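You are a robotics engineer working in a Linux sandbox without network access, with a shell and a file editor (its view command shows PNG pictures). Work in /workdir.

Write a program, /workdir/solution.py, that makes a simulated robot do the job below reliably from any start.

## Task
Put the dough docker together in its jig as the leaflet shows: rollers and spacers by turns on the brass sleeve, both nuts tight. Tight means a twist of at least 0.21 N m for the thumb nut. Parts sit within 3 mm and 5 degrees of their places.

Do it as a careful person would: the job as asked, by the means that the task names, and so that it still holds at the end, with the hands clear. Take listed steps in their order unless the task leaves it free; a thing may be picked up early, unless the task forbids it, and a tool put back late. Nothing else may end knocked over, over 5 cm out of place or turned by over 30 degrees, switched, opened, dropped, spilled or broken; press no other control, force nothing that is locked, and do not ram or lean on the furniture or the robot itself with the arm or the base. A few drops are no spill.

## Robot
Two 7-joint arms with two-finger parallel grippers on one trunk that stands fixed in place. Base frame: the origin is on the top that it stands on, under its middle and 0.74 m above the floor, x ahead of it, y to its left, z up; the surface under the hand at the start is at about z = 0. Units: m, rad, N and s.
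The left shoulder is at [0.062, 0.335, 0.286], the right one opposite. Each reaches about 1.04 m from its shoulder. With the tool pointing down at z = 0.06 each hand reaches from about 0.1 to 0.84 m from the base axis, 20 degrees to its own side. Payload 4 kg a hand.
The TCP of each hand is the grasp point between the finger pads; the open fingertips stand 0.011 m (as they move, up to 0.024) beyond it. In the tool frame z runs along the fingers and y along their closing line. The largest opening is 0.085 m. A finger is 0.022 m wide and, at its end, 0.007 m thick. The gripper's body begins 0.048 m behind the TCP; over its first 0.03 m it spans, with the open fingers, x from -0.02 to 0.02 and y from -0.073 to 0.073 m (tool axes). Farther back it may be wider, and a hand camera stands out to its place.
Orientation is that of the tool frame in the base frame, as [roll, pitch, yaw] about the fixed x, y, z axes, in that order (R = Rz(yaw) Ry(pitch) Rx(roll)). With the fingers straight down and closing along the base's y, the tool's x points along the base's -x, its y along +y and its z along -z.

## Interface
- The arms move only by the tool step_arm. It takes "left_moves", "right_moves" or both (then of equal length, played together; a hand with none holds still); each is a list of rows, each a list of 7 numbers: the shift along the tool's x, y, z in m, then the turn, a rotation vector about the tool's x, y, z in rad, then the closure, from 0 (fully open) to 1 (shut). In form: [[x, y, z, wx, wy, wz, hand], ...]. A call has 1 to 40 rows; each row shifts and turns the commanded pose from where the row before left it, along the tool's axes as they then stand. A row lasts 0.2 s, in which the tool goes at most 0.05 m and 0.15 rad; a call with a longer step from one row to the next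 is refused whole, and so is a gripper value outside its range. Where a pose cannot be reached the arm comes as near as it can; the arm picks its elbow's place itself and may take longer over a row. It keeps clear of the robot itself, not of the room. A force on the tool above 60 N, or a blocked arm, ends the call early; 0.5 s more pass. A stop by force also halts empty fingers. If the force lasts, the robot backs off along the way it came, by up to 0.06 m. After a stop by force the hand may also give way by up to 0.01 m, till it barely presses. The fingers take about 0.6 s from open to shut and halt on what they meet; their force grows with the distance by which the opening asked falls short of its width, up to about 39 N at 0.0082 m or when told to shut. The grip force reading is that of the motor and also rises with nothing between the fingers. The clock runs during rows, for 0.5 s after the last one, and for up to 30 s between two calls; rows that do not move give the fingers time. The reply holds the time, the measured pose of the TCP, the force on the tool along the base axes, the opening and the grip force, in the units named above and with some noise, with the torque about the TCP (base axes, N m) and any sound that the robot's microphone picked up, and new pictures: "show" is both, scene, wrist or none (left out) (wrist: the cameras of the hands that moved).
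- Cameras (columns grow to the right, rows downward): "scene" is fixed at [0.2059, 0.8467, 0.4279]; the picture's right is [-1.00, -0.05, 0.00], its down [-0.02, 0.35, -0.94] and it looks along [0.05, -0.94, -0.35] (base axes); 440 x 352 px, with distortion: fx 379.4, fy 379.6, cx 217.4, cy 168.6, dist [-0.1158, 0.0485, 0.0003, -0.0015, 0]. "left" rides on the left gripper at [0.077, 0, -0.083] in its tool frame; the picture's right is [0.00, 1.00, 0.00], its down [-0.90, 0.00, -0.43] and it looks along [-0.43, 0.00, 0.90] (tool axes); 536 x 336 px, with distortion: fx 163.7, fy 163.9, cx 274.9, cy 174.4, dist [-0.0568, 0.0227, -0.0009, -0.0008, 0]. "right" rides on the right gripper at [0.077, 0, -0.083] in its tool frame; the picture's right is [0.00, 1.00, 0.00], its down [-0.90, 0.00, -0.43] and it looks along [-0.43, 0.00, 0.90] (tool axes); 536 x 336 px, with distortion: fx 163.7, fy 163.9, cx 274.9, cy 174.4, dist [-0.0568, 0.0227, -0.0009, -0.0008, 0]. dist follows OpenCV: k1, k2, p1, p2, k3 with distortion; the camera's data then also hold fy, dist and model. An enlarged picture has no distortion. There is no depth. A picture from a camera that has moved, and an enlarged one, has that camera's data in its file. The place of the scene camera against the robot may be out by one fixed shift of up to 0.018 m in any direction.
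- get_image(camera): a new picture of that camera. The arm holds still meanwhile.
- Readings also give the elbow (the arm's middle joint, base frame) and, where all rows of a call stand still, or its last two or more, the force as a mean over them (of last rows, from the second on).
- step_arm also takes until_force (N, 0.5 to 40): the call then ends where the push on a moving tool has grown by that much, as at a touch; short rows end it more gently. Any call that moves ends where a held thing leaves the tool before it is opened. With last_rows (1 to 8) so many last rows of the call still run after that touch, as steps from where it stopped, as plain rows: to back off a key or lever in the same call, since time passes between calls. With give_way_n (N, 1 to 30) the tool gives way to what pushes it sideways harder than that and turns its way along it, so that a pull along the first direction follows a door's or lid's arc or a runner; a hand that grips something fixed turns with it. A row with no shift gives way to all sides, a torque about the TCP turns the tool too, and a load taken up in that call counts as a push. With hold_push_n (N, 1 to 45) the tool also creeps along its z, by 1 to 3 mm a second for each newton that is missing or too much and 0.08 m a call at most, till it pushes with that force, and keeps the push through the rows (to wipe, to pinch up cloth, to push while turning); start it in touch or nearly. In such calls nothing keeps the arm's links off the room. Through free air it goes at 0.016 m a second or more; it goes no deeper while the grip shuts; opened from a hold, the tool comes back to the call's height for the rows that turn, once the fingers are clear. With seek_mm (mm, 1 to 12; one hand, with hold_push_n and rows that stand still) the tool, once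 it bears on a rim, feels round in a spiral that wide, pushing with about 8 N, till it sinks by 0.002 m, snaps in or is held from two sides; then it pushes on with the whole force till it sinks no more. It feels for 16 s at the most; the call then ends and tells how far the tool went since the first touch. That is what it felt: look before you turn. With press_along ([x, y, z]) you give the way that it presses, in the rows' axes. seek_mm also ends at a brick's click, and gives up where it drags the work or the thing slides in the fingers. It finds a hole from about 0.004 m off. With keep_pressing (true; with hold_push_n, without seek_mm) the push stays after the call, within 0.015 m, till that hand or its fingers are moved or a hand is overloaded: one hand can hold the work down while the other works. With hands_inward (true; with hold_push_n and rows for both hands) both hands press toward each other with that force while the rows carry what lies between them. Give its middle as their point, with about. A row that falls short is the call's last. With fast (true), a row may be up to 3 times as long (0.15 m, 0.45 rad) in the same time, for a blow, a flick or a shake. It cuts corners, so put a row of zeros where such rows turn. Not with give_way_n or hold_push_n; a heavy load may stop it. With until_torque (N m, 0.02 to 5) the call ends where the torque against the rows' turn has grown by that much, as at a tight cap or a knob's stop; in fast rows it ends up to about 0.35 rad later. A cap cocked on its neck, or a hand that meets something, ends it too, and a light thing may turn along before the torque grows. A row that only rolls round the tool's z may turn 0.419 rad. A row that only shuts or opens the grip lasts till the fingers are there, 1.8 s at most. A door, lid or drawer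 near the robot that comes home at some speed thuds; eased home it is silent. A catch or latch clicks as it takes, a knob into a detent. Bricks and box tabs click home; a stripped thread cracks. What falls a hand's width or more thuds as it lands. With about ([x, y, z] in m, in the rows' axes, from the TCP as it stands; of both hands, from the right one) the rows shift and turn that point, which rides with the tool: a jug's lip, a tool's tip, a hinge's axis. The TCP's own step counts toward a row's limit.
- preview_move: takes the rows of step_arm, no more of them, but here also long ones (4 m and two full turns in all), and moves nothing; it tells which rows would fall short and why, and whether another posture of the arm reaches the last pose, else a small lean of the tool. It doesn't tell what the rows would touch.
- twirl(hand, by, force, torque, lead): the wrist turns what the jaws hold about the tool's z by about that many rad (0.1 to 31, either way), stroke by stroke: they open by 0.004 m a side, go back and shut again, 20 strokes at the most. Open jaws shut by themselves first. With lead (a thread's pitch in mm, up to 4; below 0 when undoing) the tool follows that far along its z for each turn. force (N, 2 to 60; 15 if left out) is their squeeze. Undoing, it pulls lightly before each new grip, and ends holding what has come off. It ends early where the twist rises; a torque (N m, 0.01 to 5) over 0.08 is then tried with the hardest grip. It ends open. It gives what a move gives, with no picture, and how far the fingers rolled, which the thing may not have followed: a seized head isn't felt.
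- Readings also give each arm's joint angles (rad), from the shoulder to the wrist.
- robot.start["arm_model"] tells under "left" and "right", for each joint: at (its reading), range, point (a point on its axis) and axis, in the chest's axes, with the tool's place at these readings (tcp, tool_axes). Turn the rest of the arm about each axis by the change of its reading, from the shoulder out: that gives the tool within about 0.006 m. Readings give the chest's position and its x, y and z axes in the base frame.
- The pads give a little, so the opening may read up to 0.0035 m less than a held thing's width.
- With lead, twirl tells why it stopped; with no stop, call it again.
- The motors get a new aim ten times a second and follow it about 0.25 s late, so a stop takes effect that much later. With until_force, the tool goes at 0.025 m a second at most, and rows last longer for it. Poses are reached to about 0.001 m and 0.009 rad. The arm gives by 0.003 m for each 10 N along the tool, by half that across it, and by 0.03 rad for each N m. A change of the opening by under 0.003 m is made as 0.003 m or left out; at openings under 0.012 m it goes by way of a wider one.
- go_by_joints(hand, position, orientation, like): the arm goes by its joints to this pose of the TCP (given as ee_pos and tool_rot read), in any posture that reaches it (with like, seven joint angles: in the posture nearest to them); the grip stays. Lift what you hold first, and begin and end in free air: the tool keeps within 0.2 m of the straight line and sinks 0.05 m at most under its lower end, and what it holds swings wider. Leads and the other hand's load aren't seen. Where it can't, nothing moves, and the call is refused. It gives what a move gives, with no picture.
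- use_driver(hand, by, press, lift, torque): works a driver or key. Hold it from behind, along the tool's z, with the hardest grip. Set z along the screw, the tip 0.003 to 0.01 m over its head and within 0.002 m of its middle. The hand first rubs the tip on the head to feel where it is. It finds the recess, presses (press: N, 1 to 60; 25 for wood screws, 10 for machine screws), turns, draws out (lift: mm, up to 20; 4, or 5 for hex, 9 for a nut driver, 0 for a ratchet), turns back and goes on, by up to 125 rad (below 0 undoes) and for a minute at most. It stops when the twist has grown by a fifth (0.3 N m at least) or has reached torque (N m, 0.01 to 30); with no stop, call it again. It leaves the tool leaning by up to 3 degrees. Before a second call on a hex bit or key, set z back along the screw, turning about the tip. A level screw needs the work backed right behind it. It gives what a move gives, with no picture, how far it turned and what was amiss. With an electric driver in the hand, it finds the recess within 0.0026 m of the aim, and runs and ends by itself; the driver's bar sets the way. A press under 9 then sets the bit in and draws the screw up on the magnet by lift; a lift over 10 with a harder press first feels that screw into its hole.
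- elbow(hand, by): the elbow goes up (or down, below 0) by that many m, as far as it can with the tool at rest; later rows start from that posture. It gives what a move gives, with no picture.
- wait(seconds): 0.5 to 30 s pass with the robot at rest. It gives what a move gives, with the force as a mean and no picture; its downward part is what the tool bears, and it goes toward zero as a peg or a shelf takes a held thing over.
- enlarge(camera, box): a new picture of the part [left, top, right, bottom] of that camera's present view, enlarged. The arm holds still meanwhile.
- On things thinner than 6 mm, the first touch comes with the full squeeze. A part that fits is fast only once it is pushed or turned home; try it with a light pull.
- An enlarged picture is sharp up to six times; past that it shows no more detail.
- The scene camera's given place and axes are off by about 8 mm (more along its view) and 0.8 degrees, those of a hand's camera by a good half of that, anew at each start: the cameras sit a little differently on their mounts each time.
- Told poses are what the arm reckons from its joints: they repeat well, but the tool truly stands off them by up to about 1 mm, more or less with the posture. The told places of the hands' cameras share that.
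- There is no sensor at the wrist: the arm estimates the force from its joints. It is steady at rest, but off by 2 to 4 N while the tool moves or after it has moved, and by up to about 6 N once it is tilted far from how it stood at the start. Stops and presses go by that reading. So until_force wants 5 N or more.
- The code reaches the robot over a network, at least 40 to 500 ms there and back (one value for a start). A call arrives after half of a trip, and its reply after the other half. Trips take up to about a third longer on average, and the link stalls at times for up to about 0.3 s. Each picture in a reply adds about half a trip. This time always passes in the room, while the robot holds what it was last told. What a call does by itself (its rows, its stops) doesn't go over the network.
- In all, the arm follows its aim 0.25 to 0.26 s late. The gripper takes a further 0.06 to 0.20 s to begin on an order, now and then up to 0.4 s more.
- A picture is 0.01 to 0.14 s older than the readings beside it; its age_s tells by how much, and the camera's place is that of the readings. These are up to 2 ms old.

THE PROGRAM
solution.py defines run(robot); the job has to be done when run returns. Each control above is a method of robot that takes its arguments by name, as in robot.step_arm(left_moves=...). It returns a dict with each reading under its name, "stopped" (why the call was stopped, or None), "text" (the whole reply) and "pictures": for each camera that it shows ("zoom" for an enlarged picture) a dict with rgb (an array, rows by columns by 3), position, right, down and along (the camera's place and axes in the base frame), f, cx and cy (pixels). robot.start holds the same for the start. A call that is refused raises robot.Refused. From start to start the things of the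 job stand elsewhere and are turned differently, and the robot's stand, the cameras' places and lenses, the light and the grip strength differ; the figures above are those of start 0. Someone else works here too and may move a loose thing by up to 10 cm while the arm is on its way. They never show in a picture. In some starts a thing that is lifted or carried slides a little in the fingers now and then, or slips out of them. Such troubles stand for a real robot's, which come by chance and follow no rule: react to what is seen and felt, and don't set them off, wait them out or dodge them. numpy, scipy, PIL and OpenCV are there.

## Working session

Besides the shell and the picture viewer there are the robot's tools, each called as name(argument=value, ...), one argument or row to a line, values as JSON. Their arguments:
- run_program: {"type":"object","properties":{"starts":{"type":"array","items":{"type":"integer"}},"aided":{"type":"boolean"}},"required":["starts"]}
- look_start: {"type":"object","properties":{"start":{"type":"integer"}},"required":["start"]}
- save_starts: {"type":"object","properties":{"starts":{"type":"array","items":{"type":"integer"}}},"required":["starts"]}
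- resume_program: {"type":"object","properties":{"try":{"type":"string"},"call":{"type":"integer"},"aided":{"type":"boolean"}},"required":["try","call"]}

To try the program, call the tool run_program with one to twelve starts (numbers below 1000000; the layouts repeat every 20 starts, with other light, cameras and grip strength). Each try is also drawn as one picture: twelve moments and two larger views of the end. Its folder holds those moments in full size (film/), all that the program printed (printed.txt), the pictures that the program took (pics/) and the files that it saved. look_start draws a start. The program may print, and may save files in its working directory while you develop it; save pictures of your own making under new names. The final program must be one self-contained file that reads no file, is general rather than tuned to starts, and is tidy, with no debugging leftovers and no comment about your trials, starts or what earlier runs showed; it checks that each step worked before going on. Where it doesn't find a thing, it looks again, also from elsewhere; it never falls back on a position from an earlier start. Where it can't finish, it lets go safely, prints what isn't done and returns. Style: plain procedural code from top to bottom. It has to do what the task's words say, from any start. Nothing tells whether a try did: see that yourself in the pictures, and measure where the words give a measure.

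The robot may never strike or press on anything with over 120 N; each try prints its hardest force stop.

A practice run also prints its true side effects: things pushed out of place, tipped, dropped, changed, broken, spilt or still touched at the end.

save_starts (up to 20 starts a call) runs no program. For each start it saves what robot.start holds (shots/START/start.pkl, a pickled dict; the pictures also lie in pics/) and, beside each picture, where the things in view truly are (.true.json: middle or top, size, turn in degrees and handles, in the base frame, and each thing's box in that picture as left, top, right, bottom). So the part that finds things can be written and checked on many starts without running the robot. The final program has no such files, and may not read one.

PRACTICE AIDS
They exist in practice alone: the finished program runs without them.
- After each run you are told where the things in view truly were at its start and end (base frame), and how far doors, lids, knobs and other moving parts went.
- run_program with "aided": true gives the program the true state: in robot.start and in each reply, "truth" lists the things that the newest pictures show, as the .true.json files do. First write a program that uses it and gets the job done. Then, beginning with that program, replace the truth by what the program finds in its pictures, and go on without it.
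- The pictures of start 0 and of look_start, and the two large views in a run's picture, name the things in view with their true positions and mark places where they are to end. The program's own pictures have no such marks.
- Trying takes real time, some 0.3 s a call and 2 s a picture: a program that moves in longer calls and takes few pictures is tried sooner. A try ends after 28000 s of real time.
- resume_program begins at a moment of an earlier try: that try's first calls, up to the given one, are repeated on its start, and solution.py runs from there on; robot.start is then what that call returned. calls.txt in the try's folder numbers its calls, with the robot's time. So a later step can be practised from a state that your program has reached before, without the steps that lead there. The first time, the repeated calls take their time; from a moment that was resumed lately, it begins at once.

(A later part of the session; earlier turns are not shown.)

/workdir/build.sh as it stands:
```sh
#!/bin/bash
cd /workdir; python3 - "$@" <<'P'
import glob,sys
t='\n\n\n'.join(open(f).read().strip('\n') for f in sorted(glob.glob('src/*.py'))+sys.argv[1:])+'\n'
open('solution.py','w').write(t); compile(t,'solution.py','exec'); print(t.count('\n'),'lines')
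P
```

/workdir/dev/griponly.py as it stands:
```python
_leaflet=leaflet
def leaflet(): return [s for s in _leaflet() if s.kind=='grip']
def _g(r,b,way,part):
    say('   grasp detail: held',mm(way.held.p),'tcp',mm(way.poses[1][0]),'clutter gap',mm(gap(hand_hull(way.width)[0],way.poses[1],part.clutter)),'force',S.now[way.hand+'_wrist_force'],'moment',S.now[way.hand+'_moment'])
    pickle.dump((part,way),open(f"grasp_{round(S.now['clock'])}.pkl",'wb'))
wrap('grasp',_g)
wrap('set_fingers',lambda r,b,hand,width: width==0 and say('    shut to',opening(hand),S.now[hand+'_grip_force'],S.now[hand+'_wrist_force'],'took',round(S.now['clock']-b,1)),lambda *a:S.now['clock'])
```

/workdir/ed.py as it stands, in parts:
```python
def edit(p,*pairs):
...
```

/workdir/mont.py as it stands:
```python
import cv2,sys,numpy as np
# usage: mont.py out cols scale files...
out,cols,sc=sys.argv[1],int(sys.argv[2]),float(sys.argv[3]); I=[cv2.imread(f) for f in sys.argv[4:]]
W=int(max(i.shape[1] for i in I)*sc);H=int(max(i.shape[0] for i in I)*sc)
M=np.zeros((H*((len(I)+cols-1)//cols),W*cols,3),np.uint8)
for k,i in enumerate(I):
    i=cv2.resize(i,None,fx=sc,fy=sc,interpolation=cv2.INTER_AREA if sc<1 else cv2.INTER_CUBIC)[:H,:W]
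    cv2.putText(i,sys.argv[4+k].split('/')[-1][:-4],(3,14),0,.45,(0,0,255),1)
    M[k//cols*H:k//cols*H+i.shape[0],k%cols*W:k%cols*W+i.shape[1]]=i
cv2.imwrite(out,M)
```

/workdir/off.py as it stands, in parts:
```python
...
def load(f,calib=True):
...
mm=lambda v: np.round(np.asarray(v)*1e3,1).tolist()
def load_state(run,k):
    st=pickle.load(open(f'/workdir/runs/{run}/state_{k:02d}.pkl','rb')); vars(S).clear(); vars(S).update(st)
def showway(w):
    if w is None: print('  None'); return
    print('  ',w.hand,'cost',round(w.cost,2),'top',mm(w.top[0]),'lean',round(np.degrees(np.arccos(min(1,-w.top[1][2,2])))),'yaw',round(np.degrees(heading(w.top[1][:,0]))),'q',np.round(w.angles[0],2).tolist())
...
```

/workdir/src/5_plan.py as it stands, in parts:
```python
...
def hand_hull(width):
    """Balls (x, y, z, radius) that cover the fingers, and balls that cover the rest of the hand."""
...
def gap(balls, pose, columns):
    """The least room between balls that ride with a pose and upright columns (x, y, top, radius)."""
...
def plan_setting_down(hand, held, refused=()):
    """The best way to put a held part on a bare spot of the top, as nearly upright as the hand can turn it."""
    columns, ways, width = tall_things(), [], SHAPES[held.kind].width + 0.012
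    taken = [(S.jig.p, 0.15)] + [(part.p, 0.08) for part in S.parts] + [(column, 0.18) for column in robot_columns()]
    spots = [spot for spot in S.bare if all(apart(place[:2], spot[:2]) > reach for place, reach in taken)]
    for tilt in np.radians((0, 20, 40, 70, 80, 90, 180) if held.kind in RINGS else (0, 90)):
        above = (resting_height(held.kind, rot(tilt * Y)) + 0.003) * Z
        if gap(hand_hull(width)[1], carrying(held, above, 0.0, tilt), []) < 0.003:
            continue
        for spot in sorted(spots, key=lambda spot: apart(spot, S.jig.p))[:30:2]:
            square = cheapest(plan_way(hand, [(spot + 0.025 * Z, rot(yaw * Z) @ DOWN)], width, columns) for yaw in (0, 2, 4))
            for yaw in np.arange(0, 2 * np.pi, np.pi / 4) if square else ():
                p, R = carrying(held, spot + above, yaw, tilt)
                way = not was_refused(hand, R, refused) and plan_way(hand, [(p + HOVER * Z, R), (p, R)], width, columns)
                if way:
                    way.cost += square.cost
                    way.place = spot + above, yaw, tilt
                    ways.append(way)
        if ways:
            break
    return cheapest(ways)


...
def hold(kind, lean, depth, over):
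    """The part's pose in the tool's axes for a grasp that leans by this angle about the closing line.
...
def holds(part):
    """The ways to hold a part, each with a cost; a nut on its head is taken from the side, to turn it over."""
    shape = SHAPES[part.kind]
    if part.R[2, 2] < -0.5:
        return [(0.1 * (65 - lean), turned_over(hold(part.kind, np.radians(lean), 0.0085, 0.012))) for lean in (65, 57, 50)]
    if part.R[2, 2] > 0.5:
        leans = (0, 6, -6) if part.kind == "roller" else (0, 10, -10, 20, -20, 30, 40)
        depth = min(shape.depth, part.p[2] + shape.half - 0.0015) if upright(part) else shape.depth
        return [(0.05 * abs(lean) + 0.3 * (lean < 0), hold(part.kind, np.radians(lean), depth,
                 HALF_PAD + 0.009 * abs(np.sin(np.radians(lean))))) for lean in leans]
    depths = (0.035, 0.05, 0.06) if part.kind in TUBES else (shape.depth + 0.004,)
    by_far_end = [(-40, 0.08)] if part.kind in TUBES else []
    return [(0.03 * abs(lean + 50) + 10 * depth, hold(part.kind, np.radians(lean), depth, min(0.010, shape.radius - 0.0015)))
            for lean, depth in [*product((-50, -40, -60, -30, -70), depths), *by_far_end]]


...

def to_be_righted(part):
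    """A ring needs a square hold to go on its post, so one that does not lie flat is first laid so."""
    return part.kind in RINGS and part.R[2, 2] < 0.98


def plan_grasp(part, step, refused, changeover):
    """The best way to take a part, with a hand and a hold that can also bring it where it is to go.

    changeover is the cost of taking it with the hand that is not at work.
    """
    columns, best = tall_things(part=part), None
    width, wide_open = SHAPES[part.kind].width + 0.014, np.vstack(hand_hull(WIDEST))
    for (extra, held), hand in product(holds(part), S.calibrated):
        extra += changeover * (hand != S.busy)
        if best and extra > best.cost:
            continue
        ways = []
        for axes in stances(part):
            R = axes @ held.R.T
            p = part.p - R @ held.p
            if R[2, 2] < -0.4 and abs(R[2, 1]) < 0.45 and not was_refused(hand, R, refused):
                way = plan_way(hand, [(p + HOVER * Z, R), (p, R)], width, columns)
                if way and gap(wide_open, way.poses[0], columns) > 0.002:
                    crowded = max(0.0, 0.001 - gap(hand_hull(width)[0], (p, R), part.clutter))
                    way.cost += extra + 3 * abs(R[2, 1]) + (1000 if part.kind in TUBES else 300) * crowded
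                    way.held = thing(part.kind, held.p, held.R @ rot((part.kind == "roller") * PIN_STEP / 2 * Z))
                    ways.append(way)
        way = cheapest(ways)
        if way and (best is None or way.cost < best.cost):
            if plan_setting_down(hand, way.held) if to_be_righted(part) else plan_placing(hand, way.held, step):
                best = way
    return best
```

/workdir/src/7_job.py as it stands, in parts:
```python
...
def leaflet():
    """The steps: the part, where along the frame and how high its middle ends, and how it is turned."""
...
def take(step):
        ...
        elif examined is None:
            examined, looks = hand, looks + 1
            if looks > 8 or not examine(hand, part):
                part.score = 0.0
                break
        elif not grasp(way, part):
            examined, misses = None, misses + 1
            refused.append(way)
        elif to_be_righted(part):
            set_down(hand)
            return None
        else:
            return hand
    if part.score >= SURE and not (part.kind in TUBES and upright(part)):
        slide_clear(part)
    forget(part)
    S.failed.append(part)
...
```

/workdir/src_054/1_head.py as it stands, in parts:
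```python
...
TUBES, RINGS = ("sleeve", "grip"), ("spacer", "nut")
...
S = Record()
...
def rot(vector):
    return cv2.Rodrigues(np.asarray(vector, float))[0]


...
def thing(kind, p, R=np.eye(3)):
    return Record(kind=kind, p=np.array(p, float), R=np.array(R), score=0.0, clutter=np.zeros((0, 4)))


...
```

run_program(
  starts=[265,245,225,273,275,266],
  aided=true,
)

```text
start 265: the program ran to its end; ended at 209 s after 110 calls; force stops 0; side effects: none; picture: runs/057_start265/film.png
truly, at the start (base frame, m): brass sleeve middle [0.406, -0.265, 0.054], turned -91.0 degrees; wooden grip middle [0.143, -0.418, 0.013], turned 96.0 degrees; pin roller middle [0.204, 0.258, 0.005], turned 168.0 degrees; pin roller middle [0.106, 0.073, 0.005], turned -69.0 degrees; pin roller middle [0.399, 0.329, 0.005], turned -149.0 degrees; pin roller middle [0.446, -0.001, 0.005], turned -60.0 degrees; pin roller middle [0.325, 0.19, 0.005], turned -46.0 degrees; green spacer middle [0.355, 0.07, 0.005], turned -149.0 degrees; green spacer middle [0.218, 0.13, 0.005], turned -128.0 degrees; green spacer middle [0.127, -0.07, 0.005], turned 113.0 degrees; green spacer middle [0.191, -0.047, 0.005], turned -139.0 degrees; side plate middle [0.326, -0.309, 0.021], turned -91.0 degrees; thumb nut middle [0.154, -0.2, 0.007], turned -63.0 degrees; thumb nut middle [0.216, -0.326, 0.015], turned -101.0 degrees; docker leaflet middle [0.619, 0.168, 0.133], turned -89.0 degrees; docker frame middle [0.31, -0.06, 0.069], turned -90.0 degrees
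truly, at the end (base frame, m): brass sleeve middle [0.406, -0.265, 0.054], turned -91.0 degrees; wooden grip middle [0.309, -0.115, 0.063], turned 130.0 degrees; pin roller middle [0.204, 0.258, 0.005], turned 168.0 degrees; pin roller middle [0.106, 0.073, 0.005], turned -69.0 degrees; pin roller middle [0.399, 0.329, 0.005], turned -149.0 degrees; pin roller middle [0.446, -0.001, 0.005], turned -60.0 degrees; pin roller middle [0.325, 0.19, 0.005], turned -46.0 degrees; green spacer middle [0.355, 0.07, 0.005], turned -149.0 degrees; green spacer middle [0.218, 0.13, 0.005], turned -128.0 degrees; green spacer middle [0.127, -0.07, 0.005], turned 113.0 degrees; green spacer middle [0.191, -0.047, 0.005], turned -139.0 degrees; side plate middle [0.326, -0.309, 0.021], turned -91.0 degrees; thumb nut middle [0.154, -0.2, 0.007], turned -63.0 degrees; thumb nut middle [0.216, -0.326, 0.015], turned -101.0 degrees; docker frame middle [0.31, -0.06, 0.069], turned -90.0 degrees; blue parts board middle [0.326, -0.309, 0.015], turned -91.0 degrees

start 245: the program ran to its end; ended at 330 s after 179 calls; force stops 0; side effects: none; picture: runs/057_start245/film.png
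truly, at the start (base frame, m): brass sleeve middle [0.406, -0.265, 0.054], turned -91.0 degrees; wooden grip middle [0.143, -0.418, 0.013], turned 96.0 degrees; pin roller middle [0.204, 0.258, 0.005], turned 168.0 degrees; pin roller middle [0.106, 0.073, 0.005], turned -69.0 degrees; pin roller middle [0.399, 0.329, 0.005], turned -149.0 degrees; pin roller middle [0.446, -0.001, 0.005], turned -60.0 degrees; pin roller middle [0.325, 0.19, 0.005], turned -46.0 degrees; green spacer middle [0.355, 0.07, 0.005], turned -149.0 degrees; green spacer middle [0.218, 0.13, 0.005], turned -128.0 degrees; green spacer middle [0.127, -0.07, 0.005], turned 113.0 degrees; green spacer middle [0.191, -0.047, 0.005], turned -139.0 degrees; side plate middle [0.326, -0.309, 0.021], turned -91.0 degrees; thumb nut middle [0.154, -0.2, 0.007], turned -63.0 degrees; thumb nut middle [0.216, -0.326, 0.015], turned -101.0 degrees; almond ring middle [0.445, -0.492, 0.011], turned -90.0 degrees; blue parts board middle [0.326, -0.309, 0.015], turned -91.0 degrees
truly, at the end (base frame, m): brass sleeve middle [0.406, -0.265, 0.054], turned -91.0 degrees; wooden grip middle [0.319, -0.114, 0.065], turned 139.0 degrees; pin roller middle [0.204, 0.258, 0.005], turned 168.0 degrees; pin roller middle [0.106, 0.073, 0.005], turned -69.0 degrees; pin roller middle [0.399, 0.329, 0.005], turned -149.0 degrees; pin roller middle [0.446, -0.001, 0.005], turned -60.0 degrees; pin roller middle [0.325, 0.19, 0.005], turned -46.0 degrees; green spacer middle [0.355, 0.07, 0.005], turned -149.0 degrees; green spacer middle [0.218, 0.13, 0.005], turned -128.0 degrees; green spacer middle [0.127, -0.07, 0.005], turned 113.0 degrees; green spacer middle [0.191, -0.047, 0.005], turned -139.0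 degrees; side plate middle [0.326, -0.309, 0.021], turned -91.0 degrees; thumb nut middle [0.154, -0.2, 0.007], turned -63.0 degrees; thumb nut middle [0.216, -0.326, 0.015], turned -101.0 degrees; docker frame middle [0.316, -0.059, 0.071], turned -87.0 degrees; blue parts board middle [0.326, -0.309, 0.015], turned -91.0 degrees

start 225: the program ran to its end; ended at 240 s after 119 calls; force stops 0; side effects: none; picture: runs/057_start225/film.png
truly, at the start (base frame, m): brass sleeve middle [0.406, -0.265, 0.054], turned -91.0 degrees; wooden grip middle [0.143, -0.418, 0.013], turned 96.0 degrees; pin roller middle [0.204, 0.258, 0.005], turned 168.0 degrees; pin roller middle [0.106, 0.073, 0.005], turned -69.0 degrees; pin roller middle [0.399, 0.329, 0.005], turned -149.0 degrees; pin roller middle [0.446, -0.001, 0.005], turned -60.0 degrees; pin roller middle [0.325, 0.19, 0.005], turned -46.0 degrees; green spacer middle [0.355, 0.07, 0.005], turned -149.0 degrees; green spacer middle [0.218, 0.13, 0.005], turned -128.0 degrees; green spacer middle [0.127, -0.07, 0.005], turned 113.0 degrees; green spacer middle [0.191, -0.047, 0.005], turned -139.0 degrees; side plate middle [0.326, -0.309, 0.021], turned -91.0 degrees; thumb nut middle [0.154, -0.2, 0.007], turned -63.0 degrees; thumb nut middle [0.216, -0.326, 0.015], turned -101.0 degrees; docker leaflet middle [0.619, 0.168, 0.133], turned -89.0 degrees; almond ring middle [0.445, -0.492, 0.011], turned -90.0 degrees
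truly, at the end (base frame, m): brass sleeve middle [0.406, -0.265, 0.054], turned -91.0 degrees; wooden grip middle [0.311, -0.116, 0.063], turned 117.0 degrees; pin roller middle [0.204, 0.258, 0.005], turned 168.0 degrees; pin roller middle [0.106, 0.073, 0.005], turned -69.0 degrees; pin roller middle [0.399, 0.329, 0.005], turned -149.0 degrees; pin roller middle [0.446, -0.001, 0.005], turned -60.0 degrees; pin roller middle [0.325, 0.19, 0.005], turned -46.0 degrees; green spacer middle [0.355, 0.07, 0.005], turned -149.0 degrees; green spacer middle [0.218, 0.13, 0.005], turned -128.0 degrees; green spacer middle [0.127, -0.07, 0.005], turned 113.0 degrees; green spacer middle [0.191, -0.047, 0.005], turned -139.0 degrees; side plate middle [0.326, -0.309, 0.021], turned -91.0 degrees; thumb nut middle [0.154, -0.2, 0.007], turned -63.0 degrees; thumb nut middle [0.216, -0.326, 0.015], turned -101.0 degrees; docker frame middle [0.31, -0.061, 0.069], turned -90.0 degrees; blue parts board middle [0.326, -0.309, 0.015], turned -91.0 degrees

start 273: the program ran to its end; ended at 241 s after 111 calls; force stops 0; side effects: none; picture: runs/057_start273/film.png
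truly, at the start (base frame, m): brass sleeve middle [0.45, -0.3, 0.054], turned -90.0 degrees; wooden grip middle [0.25, -0.497, 0.027], turned 179.0 degrees; pin roller middle [0.196, 0.173, 0.005], turned 106.0 degrees; pin roller middle [0.119, -0.026, 0.005], turned -95.0 degrees; pin roller middle [0.405, 0.264, 0.005], turned 140.0 degrees; pin roller middle [0.328, 0.076, 0.005], turned -77.0 degrees; pin roller middle [0.458, 0.069, 0.005], turned -47.0 degrees; green spacer middle [0.189, 0.022, 0.005], turned 67.0 degrees; green spacer middle [0.216, -0.064, 0.005], turned 160.0 degrees; green spacer middle [0.275, -0.041, 0.005], turned -56.0 degrees; green spacer middle [0.143, -0.222, 0.005], turned -144.0 degrees; side plate middle [0.37, -0.345, 0.021], turned -90.0 degrees; thumb nut middle [0.25, -0.185, 0.007], turned -131.0 degrees; thumb nut middle [0.311, -0.4, 0.015], turned 87.0 degrees; docker leaflet middle [0.648, 0.036, 0.133], turned -88.0 degrees; blue parts board middle [0.37, -0.345, 0.015], turned -90.0 degrees
truly, at the end (base frame, m): brass sleeve middle [0.45, -0.3, 0.054], turned -90.0 degrees; wooden grip middle [0.361, -0.166, 0.063], turned 20.0 degrees; pin roller middle [0.196, 0.173, 0.005], turned 106.0 degrees; pin roller middle [0.119, -0.026, 0.005], turned -95.0 degrees; pin roller middle [0.405, 0.264, 0.005], turned 140.0 degrees; pin roller middle [0.328, 0.076, 0.005], turned -77.0 degrees; pin roller middle [0.458, 0.069, 0.005], turned -47.0 degrees; green spacer middle [0.189, 0.022, 0.005], turned 67.0 degrees; green spacer middle [0.216, -0.064, 0.005], turned 160.0 degrees; green spacer middle [0.275, -0.041, 0.005], turned -56.0 degrees; green spacer middle [0.143, -0.222, 0.005], turned -144.0 degrees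; side plate middle [0.37, -0.345, 0.021], turned -90.0 degrees; thumb nut middle [0.25, -0.185, 0.007], turned -131.0 degrees; thumb nut middle [0.311, -0.4, 0.015], turned 87.0 degrees; docker frame middle [0.36, -0.111, 0.069], turned -90.0 degrees; blue parts board middle [0.37, -0.345, 0.015], turned -90.0 degrees

start 275: the program ran to its end; ended at 161 s after 104 calls; force stops 0; side effects: none; picture: runs/057_start275/film.png
truly, at the start (base frame, m): brass sleeve middle [0.711, 0.092, 0.054], turned -8.0 degrees; wooden grip middle [0.758, 0.055, 0.054], turned 132.0 degrees; pin roller middle [0.179, -0.097, 0.005], turned 100.0 degrees; pin roller middle [0.325, -0.109, 0.005], turned -57.0 degrees; pin roller middle [0.165, 0.073, 0.005], turned 79.0 degrees; pin roller middle [0.329, 0.004, 0.005], turned -23.0 degrees; pin roller middle [0.275, 0.1, 0.005], turned 66.0 degrees; green spacer middle [0.399, -0.216, 0.005], turned -154.0 degrees; green spacer middle [0.572, -0.234, 0.005], turned -111.0 degrees; green spacer middle [0.458, -0.116, 0.005], turned -5.0 degrees; green spacer middle [0.566, -0.138, 0.005], turned -40.0 degrees; side plate middle [0.744, 0.006, 0.021], turned -8.0 degrees; thumb nut middle [0.657, -0.098, 0.015], turned 116.0 degrees; thumb nut middle [0.793, -0.213, 0.007], turned 9.0 degrees; docker leaflet middle [0.412, 0.265, 0.133], turned 1.0 degrees; docker frame middle [0.51, -0.04, 0.069], turned 0.0 degrees
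truly, at the end (base frame, m): brass sleeve middle [0.711, 0.092, 0.054], turned -8.0 degrees; wooden grip middle [0.564, -0.04, 0.063], turned 111.0 degrees; pin roller middle [0.179, -0.097, 0.005], turned 100.0 degrees; pin roller middle [0.325, -0.109, 0.005], turned -57.0 degrees; pin roller middle [0.165, 0.073, 0.005], turned 79.0 degrees; pin roller middle [0.329, 0.004, 0.005], turned -23.0 degrees; pin roller middle [0.275, 0.1, 0.005], turned 66.0 degrees; green spacer middle [0.399, -0.216, 0.005], turned -154.0 degrees; green spacer middle [0.572, -0.234, 0.005], turned -111.0 degrees; green spacer middle [0.458, -0.116, 0.005], turned -5.0 degrees; green spacer middle [0.566, -0.138, 0.005], turned -40.0 degrees; side plate middle [0.744, 0.006, 0.021], turned -8.0 degrees; thumb nut middle [0.657, -0.098, 0.015], turned 116.0 degrees; thumb nut middle [0.793, -0.213, 0.007], turned 9.0 degrees; docker frame middle [0.51, -0.04, 0.069], turned 0.0 degrees; blue parts board middle [0.744, 0.006, 0.015], turned -8.0 degrees

start 266: the program ran to its end; ended at 218 s after 118 calls; force stops 0; side effects: none; picture: runs/057_start266/film.png
truly, at the start (base frame, m): brass sleeve middle [0.461, -0.277, 0.054], turned -82.0 degrees; wooden grip middle [0.225, -0.206, 0.013], turned 11.0 degrees; pin roller middle [0.211, 0.053, 0.005], turned -40.0 degrees; pin roller middle [0.317, 0.227, 0.005], turned -167.0 degrees; pin roller middle [0.318, 0.072, 0.005], turned -179.0 degrees; pin roller middle [0.422, 0.14, 0.005], turned 160.0 degrees; green spacer middle [0.246, -0.063, 0.005], turned -135.0 degrees; green spacer middle [0.149, -0.044, 0.005], turned 108.0 degrees; green spacer middle [0.216, -0.129, 0.005], turned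 24.0 degrees; green spacer middle [0.169, -0.209, 0.005], turned -65.0 degrees; side plate middle [0.388, -0.332, 0.021], turned -82.0 degrees; thumb nut middle [0.171, -0.269, 0.007], turned -76.0 degrees; thumb nut middle [0.215, -0.351, 0.007], turned 4.0 degrees; blue parts board middle [0.388, -0.332, 0.015], turned -82.0 degrees; docker leaflet middle [0.613, 0.072, 0.133], turned -86.0 degrees; docker frame middle [0.36, -0.11, 0.069], turned -90.0 degrees
truly, at the end (base frame, m): brass sleeve middle [0.461, -0.277, 0.054], turned -82.0 degrees; wooden grip middle [0.36, -0.165, 0.063], turned -19.0 degrees; pin roller middle [0.211, 0.053, 0.005], turned -40.0 degrees; pin roller middle [0.317, 0.227, 0.005], turned -167.0 degrees; pin roller middle [0.318, 0.072, 0.005], turned -179.0 degrees; pin roller middle [0.422, 0.14, 0.005], turned 160.0 degrees; green spacer middle [0.246, -0.063, 0.005], turned -135.0 degrees; green spacer middle [0.216, -0.129, 0.005], turned 24.0 degrees; green spacer middle [0.169, -0.209, 0.005], turned -65.0 degrees; side plate middle [0.388, -0.332, 0.021], turned -82.0 degrees; thumb nut middle [0.171, -0.269, 0.007], turned -76.0 degrees; thumb nut middle [0.215, -0.351, 0.007], turned 4.0 degrees; docker frame middle [0.36, -0.111, 0.069], turned -90.0 degrees; blue parts board middle [0.388, -0.332, 0.015], turned -82.0 degrees; chocolate star topper middle [0.265, -0.725, 0.039], turned -90.0 degrees; chocolate figure seven middle [0.235, -0.821, 0.037], turned -90.0 degrees
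```

```bash
cd /workdir; cp solution_054.py solution.py; for s in 265 245 225 273 275 266; do echo == $s; tail -n +7 runs/057_start$s/log.txt | cut -c1-200; done
```

```text
== 265
126 STEP 0 grip at 125.7
162 examine right grip True [142.6, -418.4, 14.4] moved [0.3, -1.0, -1.1] tilt 89 0.78 clutter 158
170     shut to 0.028 43.3 [1.5, -0.8, 1.9] took 1.7
172   grasp True lean 49 cost 2.29 w 0.028 43.2
172    grasp detail: held [-16.1, 0.0, 2.8] tcp [134.3, -419.3, 28.4] clutter gap 4.4 force [1.9, -0.9, 0.1] moment [0.0, 0.01, 0.12]
172   high route [-0.2, -0.7, -0.9, -0.1, -0.5, 0.1, 1.5]
188   in hand [-0.4, -0.7, -1.4] [-0.0, -0.0, 0.0] stay/slid 0.69 0.67 w 0.028
188   post [0.6, -0.0] [0.76]
196     down to 36.6 off [0.0, -0.3] skew [0.3, 0.2, -1.3]
206   on post grip 0.5 0.65
208 END cpu 20
== 245
122 STEP 0 grip at 121.8
192   noted new [('grip', [143.3, -419.2, 16.3], 0.67)] gone []
204 examine right grip True [142.5, -418.1, 16.2] moved [-0.1, 0.5, 1.6] tilt 87 0.7 clutter 161
212     shut to 0.0281 42.4 [0.6, 0.0, 0.0] took 1.6
214   grasp True lean 47 cost 2.17 w 0.0281 42.1
214    grasp detail: held [-16.1, 0.0, 2.8] tcp [133.6, -419.0, 29.9] clutter gap 5.5 force [0.7, 0.7, -1.4] moment [-0.05, 0.17, -0.12]
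214   high route [-0.2, -0.6, -0.8, -0.2, -0.5, 0.1, 1.5]
217    ! REFUSED go_by_joints right it found no way there; nothing moved [303.5, -99.1, 370.0] [0.1, 0.1, -0.0, 1.8, -0.7, 1.5, -1.2] from [1.2, 0.2, 1.6, 2.0, 0.3, 1.9, -2.6]
227   in hand [-7.3, 0.1, 11.8] [0.1, 8.3, -0.1] stay/slid 0.52 0.68 w 0.0281
227   post [-0.0, -0.6] [0.78]
231     down to 122.4 off [-0.1, 0.5] skew [-0.2, -0.4, -1.3]
234   in hand [-0.8, 0.1, -0.0] [0.0, -0.1, -0.0] stay/slid 0.66 0.64 w 0.0281
234   post [0.1, 0.4] [0.81]
238     down to 122.9 off [-0.5, 0.1] skew [-0.2, -0.5, -1.4]
247    ! step_arm stopped in row 2 (right hand): it sank and bears again, or is held from two sides; the commanded pose is now the measured one ['the right tool went since the first touch: [-0.003, 0.
247   SEEK from [320.3, -140.6, 160.6] to [317.5, -137.1, 151.8]
248     down to 114.1 off [0.0, 0.1] skew [-0.2, -0.5, -1.4]
250   in hand [-0.2, 0.0, -0.0] [-0.0, -0.1, 0.0] stay/slid 0.65 0.65 w 0.0281
250   post [-0.8, -0.6] [0.81]
254     down to 121.5 off [-0.3, 0.5] skew [-0.1, -0.6, -1.3]
260    ! step_arm stopped in row 2 (right hand): it sank and bears again, or is held from two sides; the commanded pose is now the measured one ['the right tool went since the first touch: [-0.0014, 0
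260   SEEK from [319.9, -140.9, 158.8] to [318.6, -138.3, 152.6]
261     down to 115.1 off [-0.4, 0.2] skew [-0.1, -0.6, -1.3]
264   in hand [-0.5, -0.8, -0.0] [-0.0, -0.0, 0.2] stay/slid 0.54 0.48 w 0.0281
264   post [-0.0, 0.2] [0.82]
268     down to 120.4 off [0.3, -0.0] skew [-0.2, -0.5, -1.3]
285    ! step_arm None ['the right tool went since the first touch: [0.0045, 0.0018, -0.0088]'] [324.2, -139.5, 148.3] 
285   SEEK from [319.9, -141.7, 157.6] to [324.2, -139.5, 148.3]
289     down to 26.4 off [-2.0, 1.3] skew [-0.2, -0.5, -1.3]
306   on post grip None 0.08
318     slide ended [310.9, -115.0, 145.8] [-0.6, 0.6, 10.6]
318   JIGGLED from [310.1, -115.8, 145.9] to [310.9, -115.0, 145.8] None
319    ! move short [308.4, -117.0, 196.1] [309.5, -116.0, 200.0] [0.78, 0.19, 0.09, 2.04, -0.02, 0.92, -1.87]
321   PRESSED
328   on post grip None 0.17
330 END cpu 30
== 225
131 STEP 0 grip at 131.0
177 examine right grip True [142.4, -417.2, 14.9] moved [-0.4, 1.0, 0.8] tilt 89 0.75 clutter 160
186     shut to 0.0281 42.5 [-0.2, -2.3, 1.8] took 1.7
188   grasp True lean 49 cost 2.24 w 0.0281 42.7
188    grasp detail: held [-16.1, 0.0, 2.8] tcp [133.9, -418.1, 28.9] clutter gap 4.7 force [0.0, -2.0, -0.8] moment [0.34, 0.09, -0.4]
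188   high route [-0.2, -0.7, -0.9, -0.1, -0.5, 0.1, 1.5]
203   in hand [-5.4, 0.5, 8.8] [0.0, 8.9, -0.0] stay/slid 0.56 0.66 w 0.0277
203   post [-0.8, 0.2] [0.78]
207     down to 123.3 off [0.8, -0.3] skew [-0.1, -0.4, -1.3]
210   in hand [-0.5, 0.1, 0.0] [-0.0, -0.1, 0.0] stay/slid 0.67 0.67 w 0.0277
210   post [-0.5, 0.7] [0.81]
215     down to 107.5 off [-0.4, 0.4] skew [-0.2, -0.4, -1.5]
224    ! step_arm None ['the right tool went since the first touch: [-0.0007, 0.0033, -0.0546]'] [317.2, -131.3, 89.9] 
224   SEEK from [317.8, -134.9, 144.6] to [317.2, -131.3, 89.9]
226     down to 25.5 off [-0.2, 0.0] skew [-0.2, -0.4, -1.5]
237   on post grip -3.3 0.6
240 END cpu 23
== 273
130 STEP 0 grip at 130.1
194 examine right grip True [249.5, -495.9, 23.1] moved [-0.5, -1.1, 5.0] tilt 82 0.77 clutter 357
202     shut to 0.0275 43.3 [-0.5, 1.6, 0.0] took 1.6
204   grasp True lean 32 cost 2.24 w 0.0275 43.2
204    grasp detail: held [16.8, 0.0, 34.7] tcp [252.8, -528.4, 43.5] clutter gap -0.3 force [-0.6, 3.7, -0.5] moment [-0.44, -0.03, -0.07]
204   high route [1.5, -0.2, 0.6, -0.2, -0.7, 0.5, -3.0]
220   in hand [-0.4, -0.4, -0.0] [0.0, -0.2, -0.2] stay/slid 0.81 0.82 w 0.0275
220   post [0.4, 0.7] [0.78]
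228     down to 17.6 off [-0.3, 1.1] skew [0.4, 0.3, -1.5]
239   on post grip -3.2 0.61
241 END cpu 28
== 275
104 STEP 0 grip at 103.5
133 examine right grip True [758.3, 54.1, 54.0] moved [-0.9, -0.7, 2.7] tilt 0 0.92 clutter 878
140     shut to 0.0268 37.5 [-3.2, 2.1, 0.0] took 1.3
142   grasp True lean 20 cost 1.05 w 0.0268 37.8
142    grasp detail: held [-10.3, 0.0, 41.7] tcp [754.0, 52.3, 96.7] clutter gap 53.8 force [-3.1, 1.6, -2.1] moment [-0.29, -0.49, -0.15]
147   in hand [0.3, -0.1, 0.0] [0.1, 0.2, 0.3] stay/slid 0.86 0.86 w 0.0268
147   post [-0.1, -0.1] [0.83]
155     down to 17.5 off [-0.3, -0.1] skew [0.6, -0.4, -1.5]
159   on post grip 0.9 0.78
161 END cpu 22
== 266
122 STEP 0 grip at 122.4
168 examine left grip True [223.9, -206.1, 16.3] moved [1.3, 0.6, 1.1] tilt 93 0.68 clutter 87
177 examine left grip True [224.3, -206.0, 16.5] moved [0.3, 0.1, 0.2] tilt 93 0.68 clutter 87
185     shut to 0.0281 31.0 [-1.1, 0.1, -2.8] took 1.6
187   grasp True lean 37 cost 0.5 w 0.0281 30.7
187    grasp detail: held [16.8, 0.0, 34.7] tcp [216.3, -172.8, 34.2] clutter gap 10.8 force [0.1, -0.3, -1.1] moment [-0.04, -0.21, -0.03]
195   in hand [0.6, 0.6, 0.0] [-0.0, 0.0, 0.0] stay/slid 0.78 0.81 w 0.0281
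195   post [0.7, 0.3] [0.81]
203     down to 18.4 off [0.0, -0.5] skew [1.3, -0.8, 0.1]
216   on post grip -0.3 0.79
218 END cpu 26
```

```bash
cd /workdir; ls runs/057_start245/o_* runs/057_start225/o_* runs/057_start265/o_* | tr '\n' ' '; python3 mont.py _m.png 2 1.1 runs/057_start265/o_*hand.jpg $(ls runs/057_start245/o_*hand.jpg | head -1) $(ls runs/057_start225/o_*hand.jpg | head -1) $(ls runs/057_start266/o_*hand.jpg | head -1)
```

```text
runs/057_start225/o_0177.4_ex.jpg runs/057_start225/o_0203.2_hand.jpg runs/057_start225/o_0210.3_hand.jpg runs/057_start225/o_0237.1_on.jpg runs/057_start245/o_0192.2_note.jpg runs/057_start245/o_0203.5_ex.jpg runs/057_start245/o_0227.2_hand.jpg runs/057_start245/o_0233.7_hand.jpg runs/057_start245/o_0250.4_hand.jpg runs/057_start245/o_0263.8_hand.jpg runs/057_start245/o_0305.8_on.jpg runs/057_start245/o_0327.9_on.jpg runs/057_start265/o_0161.9_ex.jpg runs/057_start265/o_0188.2_hand.jpg runs/057_start265/o_0206.1_on.jpg 
```

View /workdir/_m.png

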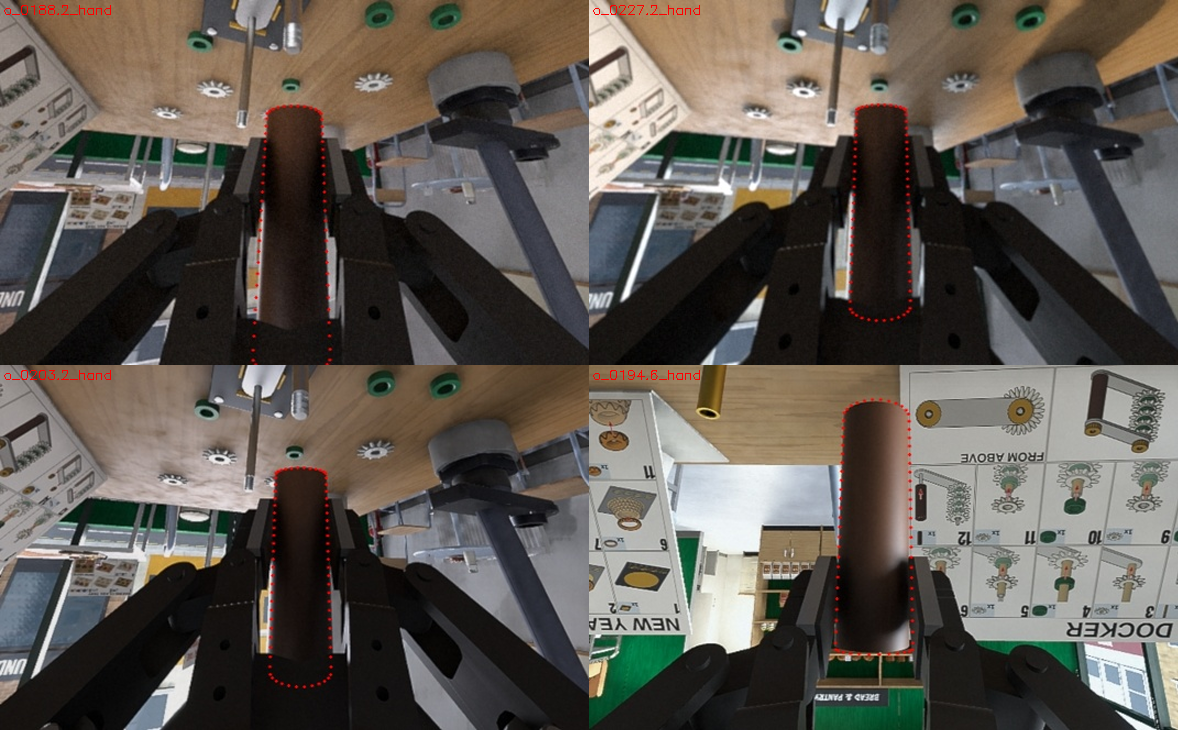

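```bash
cd /workdir; cat > _e.py <<'E'
from ed import edit
edit('src/5_plan.py',
("""    depths = (0.035, 0.05, 0.06) if part.kind in TUBES else (shape.depth + 0.004,)
    by_far_end = [(-40, 0.08)] if part.kind in TUBES else []
    return [(0.03 * abs(lean + 50) + 10 * depth, hold(part.kind, np.radians(lean), depth, min(0.010, shape.radius - 0.0015)))
            for lean, depth in [*product((-50, -40, -60, -30, -70), depths), *by_far_end]]
""","""    near_top = product((-50, -40, -60, -30, -70), (0.035, 0.05) if part.kind in TUBES else (shape.depth + 0.004,))
    far_down = product((-50, -40, -60), (0.065, 0.08) if part.kind in TUBES else ())
    return [(0.03 * abs(lean + 50) + 20 * depth, hold(part.kind, np.radians(lean), depth, min(0.010, shape.radius - 0.0015)))
            for lean, depth in [*near_top, *far_down]]
"""),
('''def to_be_righted(part):
    """A ring needs a square hold to go on its post, so one that does not lie flat is first laid so."""
    return part.kind in RINGS and part.R[2, 2] < 0.98
''','''def to_be_laid_down(part, held):
    """To go on its post a ring needs a square hold and a tube one near its top; else it is first laid down afresh."""
    return part.kind in RINGS and part.R[2, 2] < 0.98 or part.kind in TUBES and held.p @ held.R[:, 2] > -0.011
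'''),
("if to_be_righted(part) else","if to_be_laid_down(part, held) else"),
("else (0, 90)):","else (90, 0) if held.kind in TUBES else (0, 90)):"),
('''"""The best way to put a held part on a bare spot of the top, as nearly upright as the hand can turn it."""''',
 '''"""The best way to put a held part on a bare spot of the top: a tube lying, another as upright as can be."""'''))
edit('src/7_job.py',("elif to_be_righted(part):","elif to_be_laid_down(part, way.held):"))
E
python3 _e.py; grep -n "to_be_righted" src/*.py dev/*.py; cat > _a.py <<'E'
from off import *
for k in TUBES:
    p=thing(k,[0,0,0.014],rot(np.pi/2*X))
    print(k,[(round(c,2),int(to_be_laid_down(p,h))) for c,h in holds(p)])
    p=thing(k,[0,0,0.05]); print([int(to_be_laid_down(p,h)) for c,h in holds(p)])
for run in ('056_start265','056_start245','057_start225','057_start273','057_start266'):
    load_state(run,0)
    part,way=pickle.load(open(glob.glob(f'runs/{run}/grasp_*.pkl')[0],'rb'))
    S.parts=[p for p in S.parts if p.kind!='grip']+[part]; S.busy=way.hand
    step=[x for x in leaflet() if x.kind=='grip'][0]; t=time.time()
    w=plan_grasp(part,step,[],2.3); showway(w); print(run,mm(w.held.p),to_be_laid_down(part,w.held),mm(gap(hand_hull(w.width)[0],w.poses[1],part.clutter)),round(time.time()-t,1))
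    if to_be_laid_down(part,w.held): d=plan_setting_down(w.hand,w.held); showway(d); print(mm(d.place[0]),d.place[1:])
E
python3 _a.py
```

```text
dev/rim.py:8:_tbr=to_be_righted
dev/rim.py:9:def to_be_righted(part): return _RIM['on'] or _tbr(part)
sleeve [(0.7, 0), (1.0, 0), (1.0, 0), (1.3, 0), (1.0, 0), (1.3, 0), (1.3, 0), (1.6, 0), (1.3, 0), (1.6, 0), (1.3, 1), (1.6, 1), (1.6, 1), (1.9, 1), (1.6, 1), (1.9, 1)]
[0, 0, 0, 0, 0, 0, 0]
grip [(0.7, 0), (1.0, 0), (1.0, 0), (1.3, 0), (1.0, 0), (1.3, 0), (1.3, 0), (1.6, 0), (1.3, 0), (1.6, 0), (1.3, 1), (1.6, 1), (1.6, 1), (1.9, 1), (1.6, 1), (1.9, 1)]
[0, 0, 0, 0, 0, 0, 0]
   right cost 2.94 top [132.5, -419.0, 330.0] lean 39 yaw -174 q [1.27, 0.25, 1.77, 2.04, 0.17, 1.7, -2.48]
056_start265 [-17.7, 0.0, 5.7] True 6.5 0.4
   right cost 1.57 top [407.0, 93.0, 330.0] lean 40 yaw -45 q [1.22, 0.75, -0.0, 0.9, 0.64, 1.78, -1.96]
[400.0, 100.0, 16.9] (np.float64(2.356194490192345), np.float64(1.5707963267948966))
   right cost 6.03 top [133.4, -415.3, 330.0] lean 49 yaw 170 q [-1.22, 0.27, -1.42, 2.07, 0.29, 1.9, 2.77]
056_start245 [-16.1, 0.0, 2.8] True -0.9 0.3
   right cost 1.72 top [294.2, 255.8, 330.0] lean 50 yaw 135 q [0.81, 0.71, -0.0, 1.1, -0.89, 1.4, 1.75]
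[300.0, 250.0, 16.9] (np.float64(5.497787143782138), np.float64(1.5707963267948966))
   right cost 3.54 top [132.2, -418.3, 330.0] lean 39 yaw -174 q [1.3, 0.25, 1.8, 2.04, 0.17, 1.7, -2.48]
057_start225 [-17.7, 0.0, 5.7] True 6.7 0.4
   right cost 1.48 top [385.9, 250.2, 330.0] lean 40 yaw 135 q [0.76, 0.89, -0.0, 0.63, -0.7, 1.63, 1.56]
[400.0, 250.0, 16.9] (np.float64(5.497787143782138), np.float64(1.5707963267948966))
   right cost 2.95 top [252.8, -528.4, 330.0] lean 32 yaw 96 q [-1.64, 0.38, -0.85, 1.6, -0.07, 1.73, 2.45]
057_start273 [16.8, 0.0, 34.7] False -0.3 0.1
   left cost 1.24 top [216.3, -172.8, 330.0] lean 37 yaw -77 q [1.23, 0.13, 0.0, 1.85, -0.12, 0.53, 0.19]
057_start266 [16.8, 0.0, 34.7] False 10.8 0.1
```

```bash
cd /workdir; ./build.sh dev/log.py dev/griponly.py
```

```text
1868 lines
```

run_program(
  starts=[265,245,225,205],
  aided=true,
)

```text
start 265: the program ran to its end; ended at 273 s after 142 calls; force stops 0; side effects: none; picture: runs/058_start265/film.png
truly, at the start (base frame, m): brass sleeve middle [0.406, -0.265, 0.054], turned -91.0 degrees; wooden grip middle [0.143, -0.418, 0.013], turned 96.0 degrees; pin roller middle [0.204, 0.258, 0.005], turned 168.0 degrees; pin roller middle [0.106, 0.073, 0.005], turned -69.0 degrees; pin roller middle [0.399, 0.329, 0.005], turned -149.0 degrees; pin roller middle [0.446, -0.001, 0.005], turned -60.0 degrees; pin roller middle [0.325, 0.19, 0.005], turned -46.0 degrees; green spacer middle [0.355, 0.07, 0.005], turned -149.0 degrees; green spacer middle [0.218, 0.13, 0.005], turned -128.0 degrees; green spacer middle [0.127, -0.07, 0.005], turned 113.0 degrees; green spacer middle [0.191, -0.047, 0.005], turned -139.0 degrees; side plate middle [0.326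, -0.309, 0.021], turned -91.0 degrees; thumb nut middle [0.154, -0.2, 0.007], turned -63.0 degrees; thumb nut middle [0.216, -0.326, 0.015], turned -101.0 degrees; docker leaflet middle [0.619, 0.168, 0.133], turned -89.0 degrees; docker frame middle [0.31, -0.06, 0.069], turned -90.0 degrees
truly, at the end (base frame, m): brass sleeve middle [0.406, -0.265, 0.054], turned -91.0 degrees; wooden grip middle [0.311, -0.115, 0.063], turned 92.0 degrees; pin roller middle [0.204, 0.258, 0.005], turned 168.0 degrees; pin roller middle [0.106, 0.073, 0.005], turned -69.0 degrees; pin roller middle [0.399, 0.329, 0.005], turned -149.0 degrees; pin roller middle [0.446, -0.001, 0.005], turned -60.0 degrees; pin roller middle [0.325, 0.19, 0.005], turned -46.0 degrees; green spacer middle [0.355, 0.07, 0.005], turned -149.0 degrees; green spacer middle [0.218, 0.13, 0.005], turned -128.0 degrees; green spacer middle [0.127, -0.07, 0.005], turned 113.0 degrees; green spacer middle [0.191, -0.047, 0.005], turned -139.0 degrees; side plate middle [0.326, -0.309, 0.021], turned -91.0 degrees; thumb nut middle [0.154, -0.2, 0.007], turned -63.0 degrees; thumb nut middle [0.216, -0.326, 0.015], turned -101.0 degrees; docker frame middle [0.31, -0.06, 0.069], turned -90.0 degrees; blue parts board middle [0.326, -0.309, 0.015], turned -91.0 degrees

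start 245: the program ran to its end; ended at 366 s after 166 calls; force stops 0; side effects: none; picture: runs/058_start245/film.png
truly, at the start (base frame, m): brass sleeve middle [0.406, -0.265, 0.054], turned -91.0 degrees; wooden grip middle [0.143, -0.418, 0.013], turned 96.0 degrees; pin roller middle [0.204, 0.258, 0.005], turned 168.0 degrees; pin roller middle [0.106, 0.073, 0.005], turned -69.0 degrees; pin roller middle [0.399, 0.329, 0.005], turned -149.0 degrees; pin roller middle [0.446, -0.001, 0.005], turned -60.0 degrees; pin roller middle [0.325, 0.19, 0.005], turned -46.0 degrees; green spacer middle [0.355, 0.07, 0.005], turned -149.0 degrees; green spacer middle [0.218, 0.13, 0.005], turned -128.0 degrees; green spacer middle [0.127, -0.07, 0.005], turned 113.0 degrees; green spacer middle [0.191, -0.047, 0.005], turned -139.0 degrees; side plate middle [0.326, -0.309, 0.021], turned -91.0 degrees; thumb nut middle [0.154, -0.2, 0.007], turned -63.0 degrees; thumb nut middle [0.216, -0.326, 0.015], turned -101.0 degrees; almond ring middle [0.445, -0.492, 0.011], turned -90.0 degrees; blue parts board middle [0.326, -0.309, 0.015], turned -91.0 degrees
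truly, at the end (base frame, m): brass sleeve middle [0.406, -0.265, 0.054], turned -91.0 degrees; wooden grip middle [0.398, 0.102, 0.013], turned -135.0 degrees; pin roller middle [0.204, 0.258, 0.005], turned 168.0 degrees; pin roller middle [0.106, 0.073, 0.005], turned -69.0 degrees; pin roller middle [0.399, 0.329, 0.005], turned -149.0 degrees; pin roller middle [0.446, -0.001, 0.005], turned -60.0 degrees; pin roller middle [0.325, 0.19, 0.005], turned -46.0 degrees; green spacer middle [0.355, 0.07, 0.005], turned -149.0 degrees; green spacer middle [0.218, 0.13, 0.005], turned -128.0 degrees; green spacer middle [0.127, -0.07, 0.005], turned 113.0 degrees; green spacer middle [0.191, -0.047, 0.005], turned -139.0 degrees; side plate middle [0.326, -0.309, 0.021], turned -91.0 degrees; thumb nut middle [0.154, -0.2, 0.007], turned -63.0 degrees; thumb nut middle [0.216, -0.326, 0.015], turned -101.0 degrees; ring cake leaflet middle [0.623, -0.57, 0.133], turned -90.0 degrees; almond ring middle [0.445, -0.492, 0.011], turned -90.0 degrees
Stopped: no loose grip that can be taken is to be seen. Not done: grip.

start 225: the program ran to its end; ended at 296 s after 154 calls; force stops 0; side effects: none; picture: runs/058_start225/film.png
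truly, at the start (base frame, m): brass sleeve middle [0.406, -0.265, 0.054], turned -91.0 degrees; wooden grip middle [0.143, -0.418, 0.013], turned 96.0 degrees; pin roller middle [0.204, 0.258, 0.005], turned 168.0 degrees; pin roller middle [0.106, 0.073, 0.005], turned -69.0 degrees; pin roller middle [0.399, 0.329, 0.005], turned -149.0 degrees; pin roller middle [0.446, -0.001, 0.005], turned -60.0 degrees; pin roller middle [0.325, 0.19, 0.005], turned -46.0 degrees; green spacer middle [0.355, 0.07, 0.005], turned -149.0 degrees; green spacer middle [0.218, 0.13, 0.005], turned -128.0 degrees; green spacer middle [0.127, -0.07, 0.005], turned 113.0 degrees; green spacer middle [0.191, -0.047, 0.005], turned -139.0 degrees; side plate middle [0.326, -0.309, 0.021], turned -91.0 degrees; thumb nut middle [0.154, -0.2, 0.007], turned -63.0 degrees; thumb nut middle [0.216, -0.326, 0.015], turned -101.0 degrees; docker leaflet middle [0.619, 0.168, 0.133], turned -89.0 degrees; almond ring middle [0.445, -0.492, 0.011], turned -90.0 degrees
truly, at the end (base frame, m): brass sleeve middle [0.406, -0.265, 0.054], turned -91.0 degrees; wooden grip middle [0.459, -0.101, 0.013], turned 107.0 degrees; pin roller middle [0.204, 0.258, 0.005], turned 168.0 degrees; pin roller middle [0.106, 0.073, 0.005], turned -69.0 degrees; pin roller middle [0.399, 0.329, 0.005], turned -149.0 degrees; pin roller middle [0.446, -0.001, 0.005], turned -60.0 degrees; pin roller middle [0.325, 0.19, 0.005], turned -46.0 degrees; green spacer middle [0.355, 0.07, 0.005], turned -149.0 degrees; green spacer middle [0.218, 0.13, 0.005], turned -128.0 degrees; green spacer middle [0.127, -0.07, 0.005], turned 113.0 degrees; green spacer middle [0.191, -0.047, 0.005], turned -139.0 degrees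; side plate middle [0.326, -0.309, 0.021], turned -91.0 degrees; thumb nut middle [0.154, -0.2, 0.007], turned -63.0 degrees; thumb nut middle [0.216, -0.326, 0.015], turned -101.0 degrees; docker frame middle [0.31, -0.06, 0.069], turned -90.0 degrees; blue parts board middle [0.326, -0.309, 0.015], turned -91.0 degrees

start 205: the program ran to its end; ended at 261 s after 140 calls; force stops 0; side effects: none; picture: runs/058_start205/film.png
truly, at the start (base frame, m): brass sleeve middle [0.406, -0.265, 0.054], turned -91.0 degrees; wooden grip middle [0.143, -0.418, 0.013], turned 96.0 degrees; pin roller middle [0.204, 0.258, 0.005], turned 168.0 degrees; pin roller middle [0.106, 0.073, 0.005], turned -69.0 degrees; pin roller middle [0.399, 0.329, 0.005], turned -149.0 degrees; pin roller middle [0.446, -0.001, 0.005], turned -60.0 degrees; pin roller middle [0.325, 0.19, 0.005], turned -46.0 degrees; green spacer middle [0.355, 0.07, 0.005], turned -149.0 degrees; green spacer middle [0.218, 0.13, 0.005], turned -128.0 degrees; green spacer middle [0.127, -0.07, 0.005], turned 113.0 degrees; green spacer middle [0.191, -0.047, 0.005], turned -139.0 degrees; side plate middle [0.326, -0.309, 0.021], turned -91.0 degrees; thumb nut middle [0.154, -0.2, 0.007], turned -63.0 degrees; thumb nut middle [0.216, -0.326, 0.015], turned -101.0 degrees; docker leaflet middle [0.619, 0.168, 0.133], turned -89.0 degrees; blue parts board middle [0.326, -0.309, 0.015], turned -91.0 degrees
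truly, at the end (base frame, m): brass sleeve middle [0.406, -0.265, 0.054], turned -91.0 degrees; wooden grip middle [0.309, -0.115, 0.063], turned 117.0 degrees; pin roller middle [0.204, 0.258, 0.005], turned 168.0 degrees; pin roller middle [0.106, 0.073, 0.005], turned -69.0 degrees; pin roller middle [0.399, 0.329, 0.005], turned -149.0 degrees; pin roller middle [0.446, -0.001, 0.005], turned -60.0 degrees; pin roller middle [0.325, 0.19, 0.005], turned -46.0 degrees; green spacer middle [0.355, 0.07, 0.005], turned -149.0 degrees; green spacer middle [0.218, 0.13, 0.005], turned -128.0 degrees; green spacer middle [0.127, -0.07, 0.005], turned 113.0 degrees; green spacer middle [0.191, -0.047, 0.005], turned -139.0 degrees; side plate middle [0.326, -0.309, 0.021], turned -91.0 degrees; thumb nut middle [0.154, -0.2, 0.007], turned -63.0 degrees; thumb nut middle [0.216, -0.326, 0.015], turned -101.0 degrees; docker frame middle [0.31, -0.06, 0.069], turned -90.0 degrees; blue parts board middle [0.326, -0.309, 0.015], turned -91.0 degrees
```

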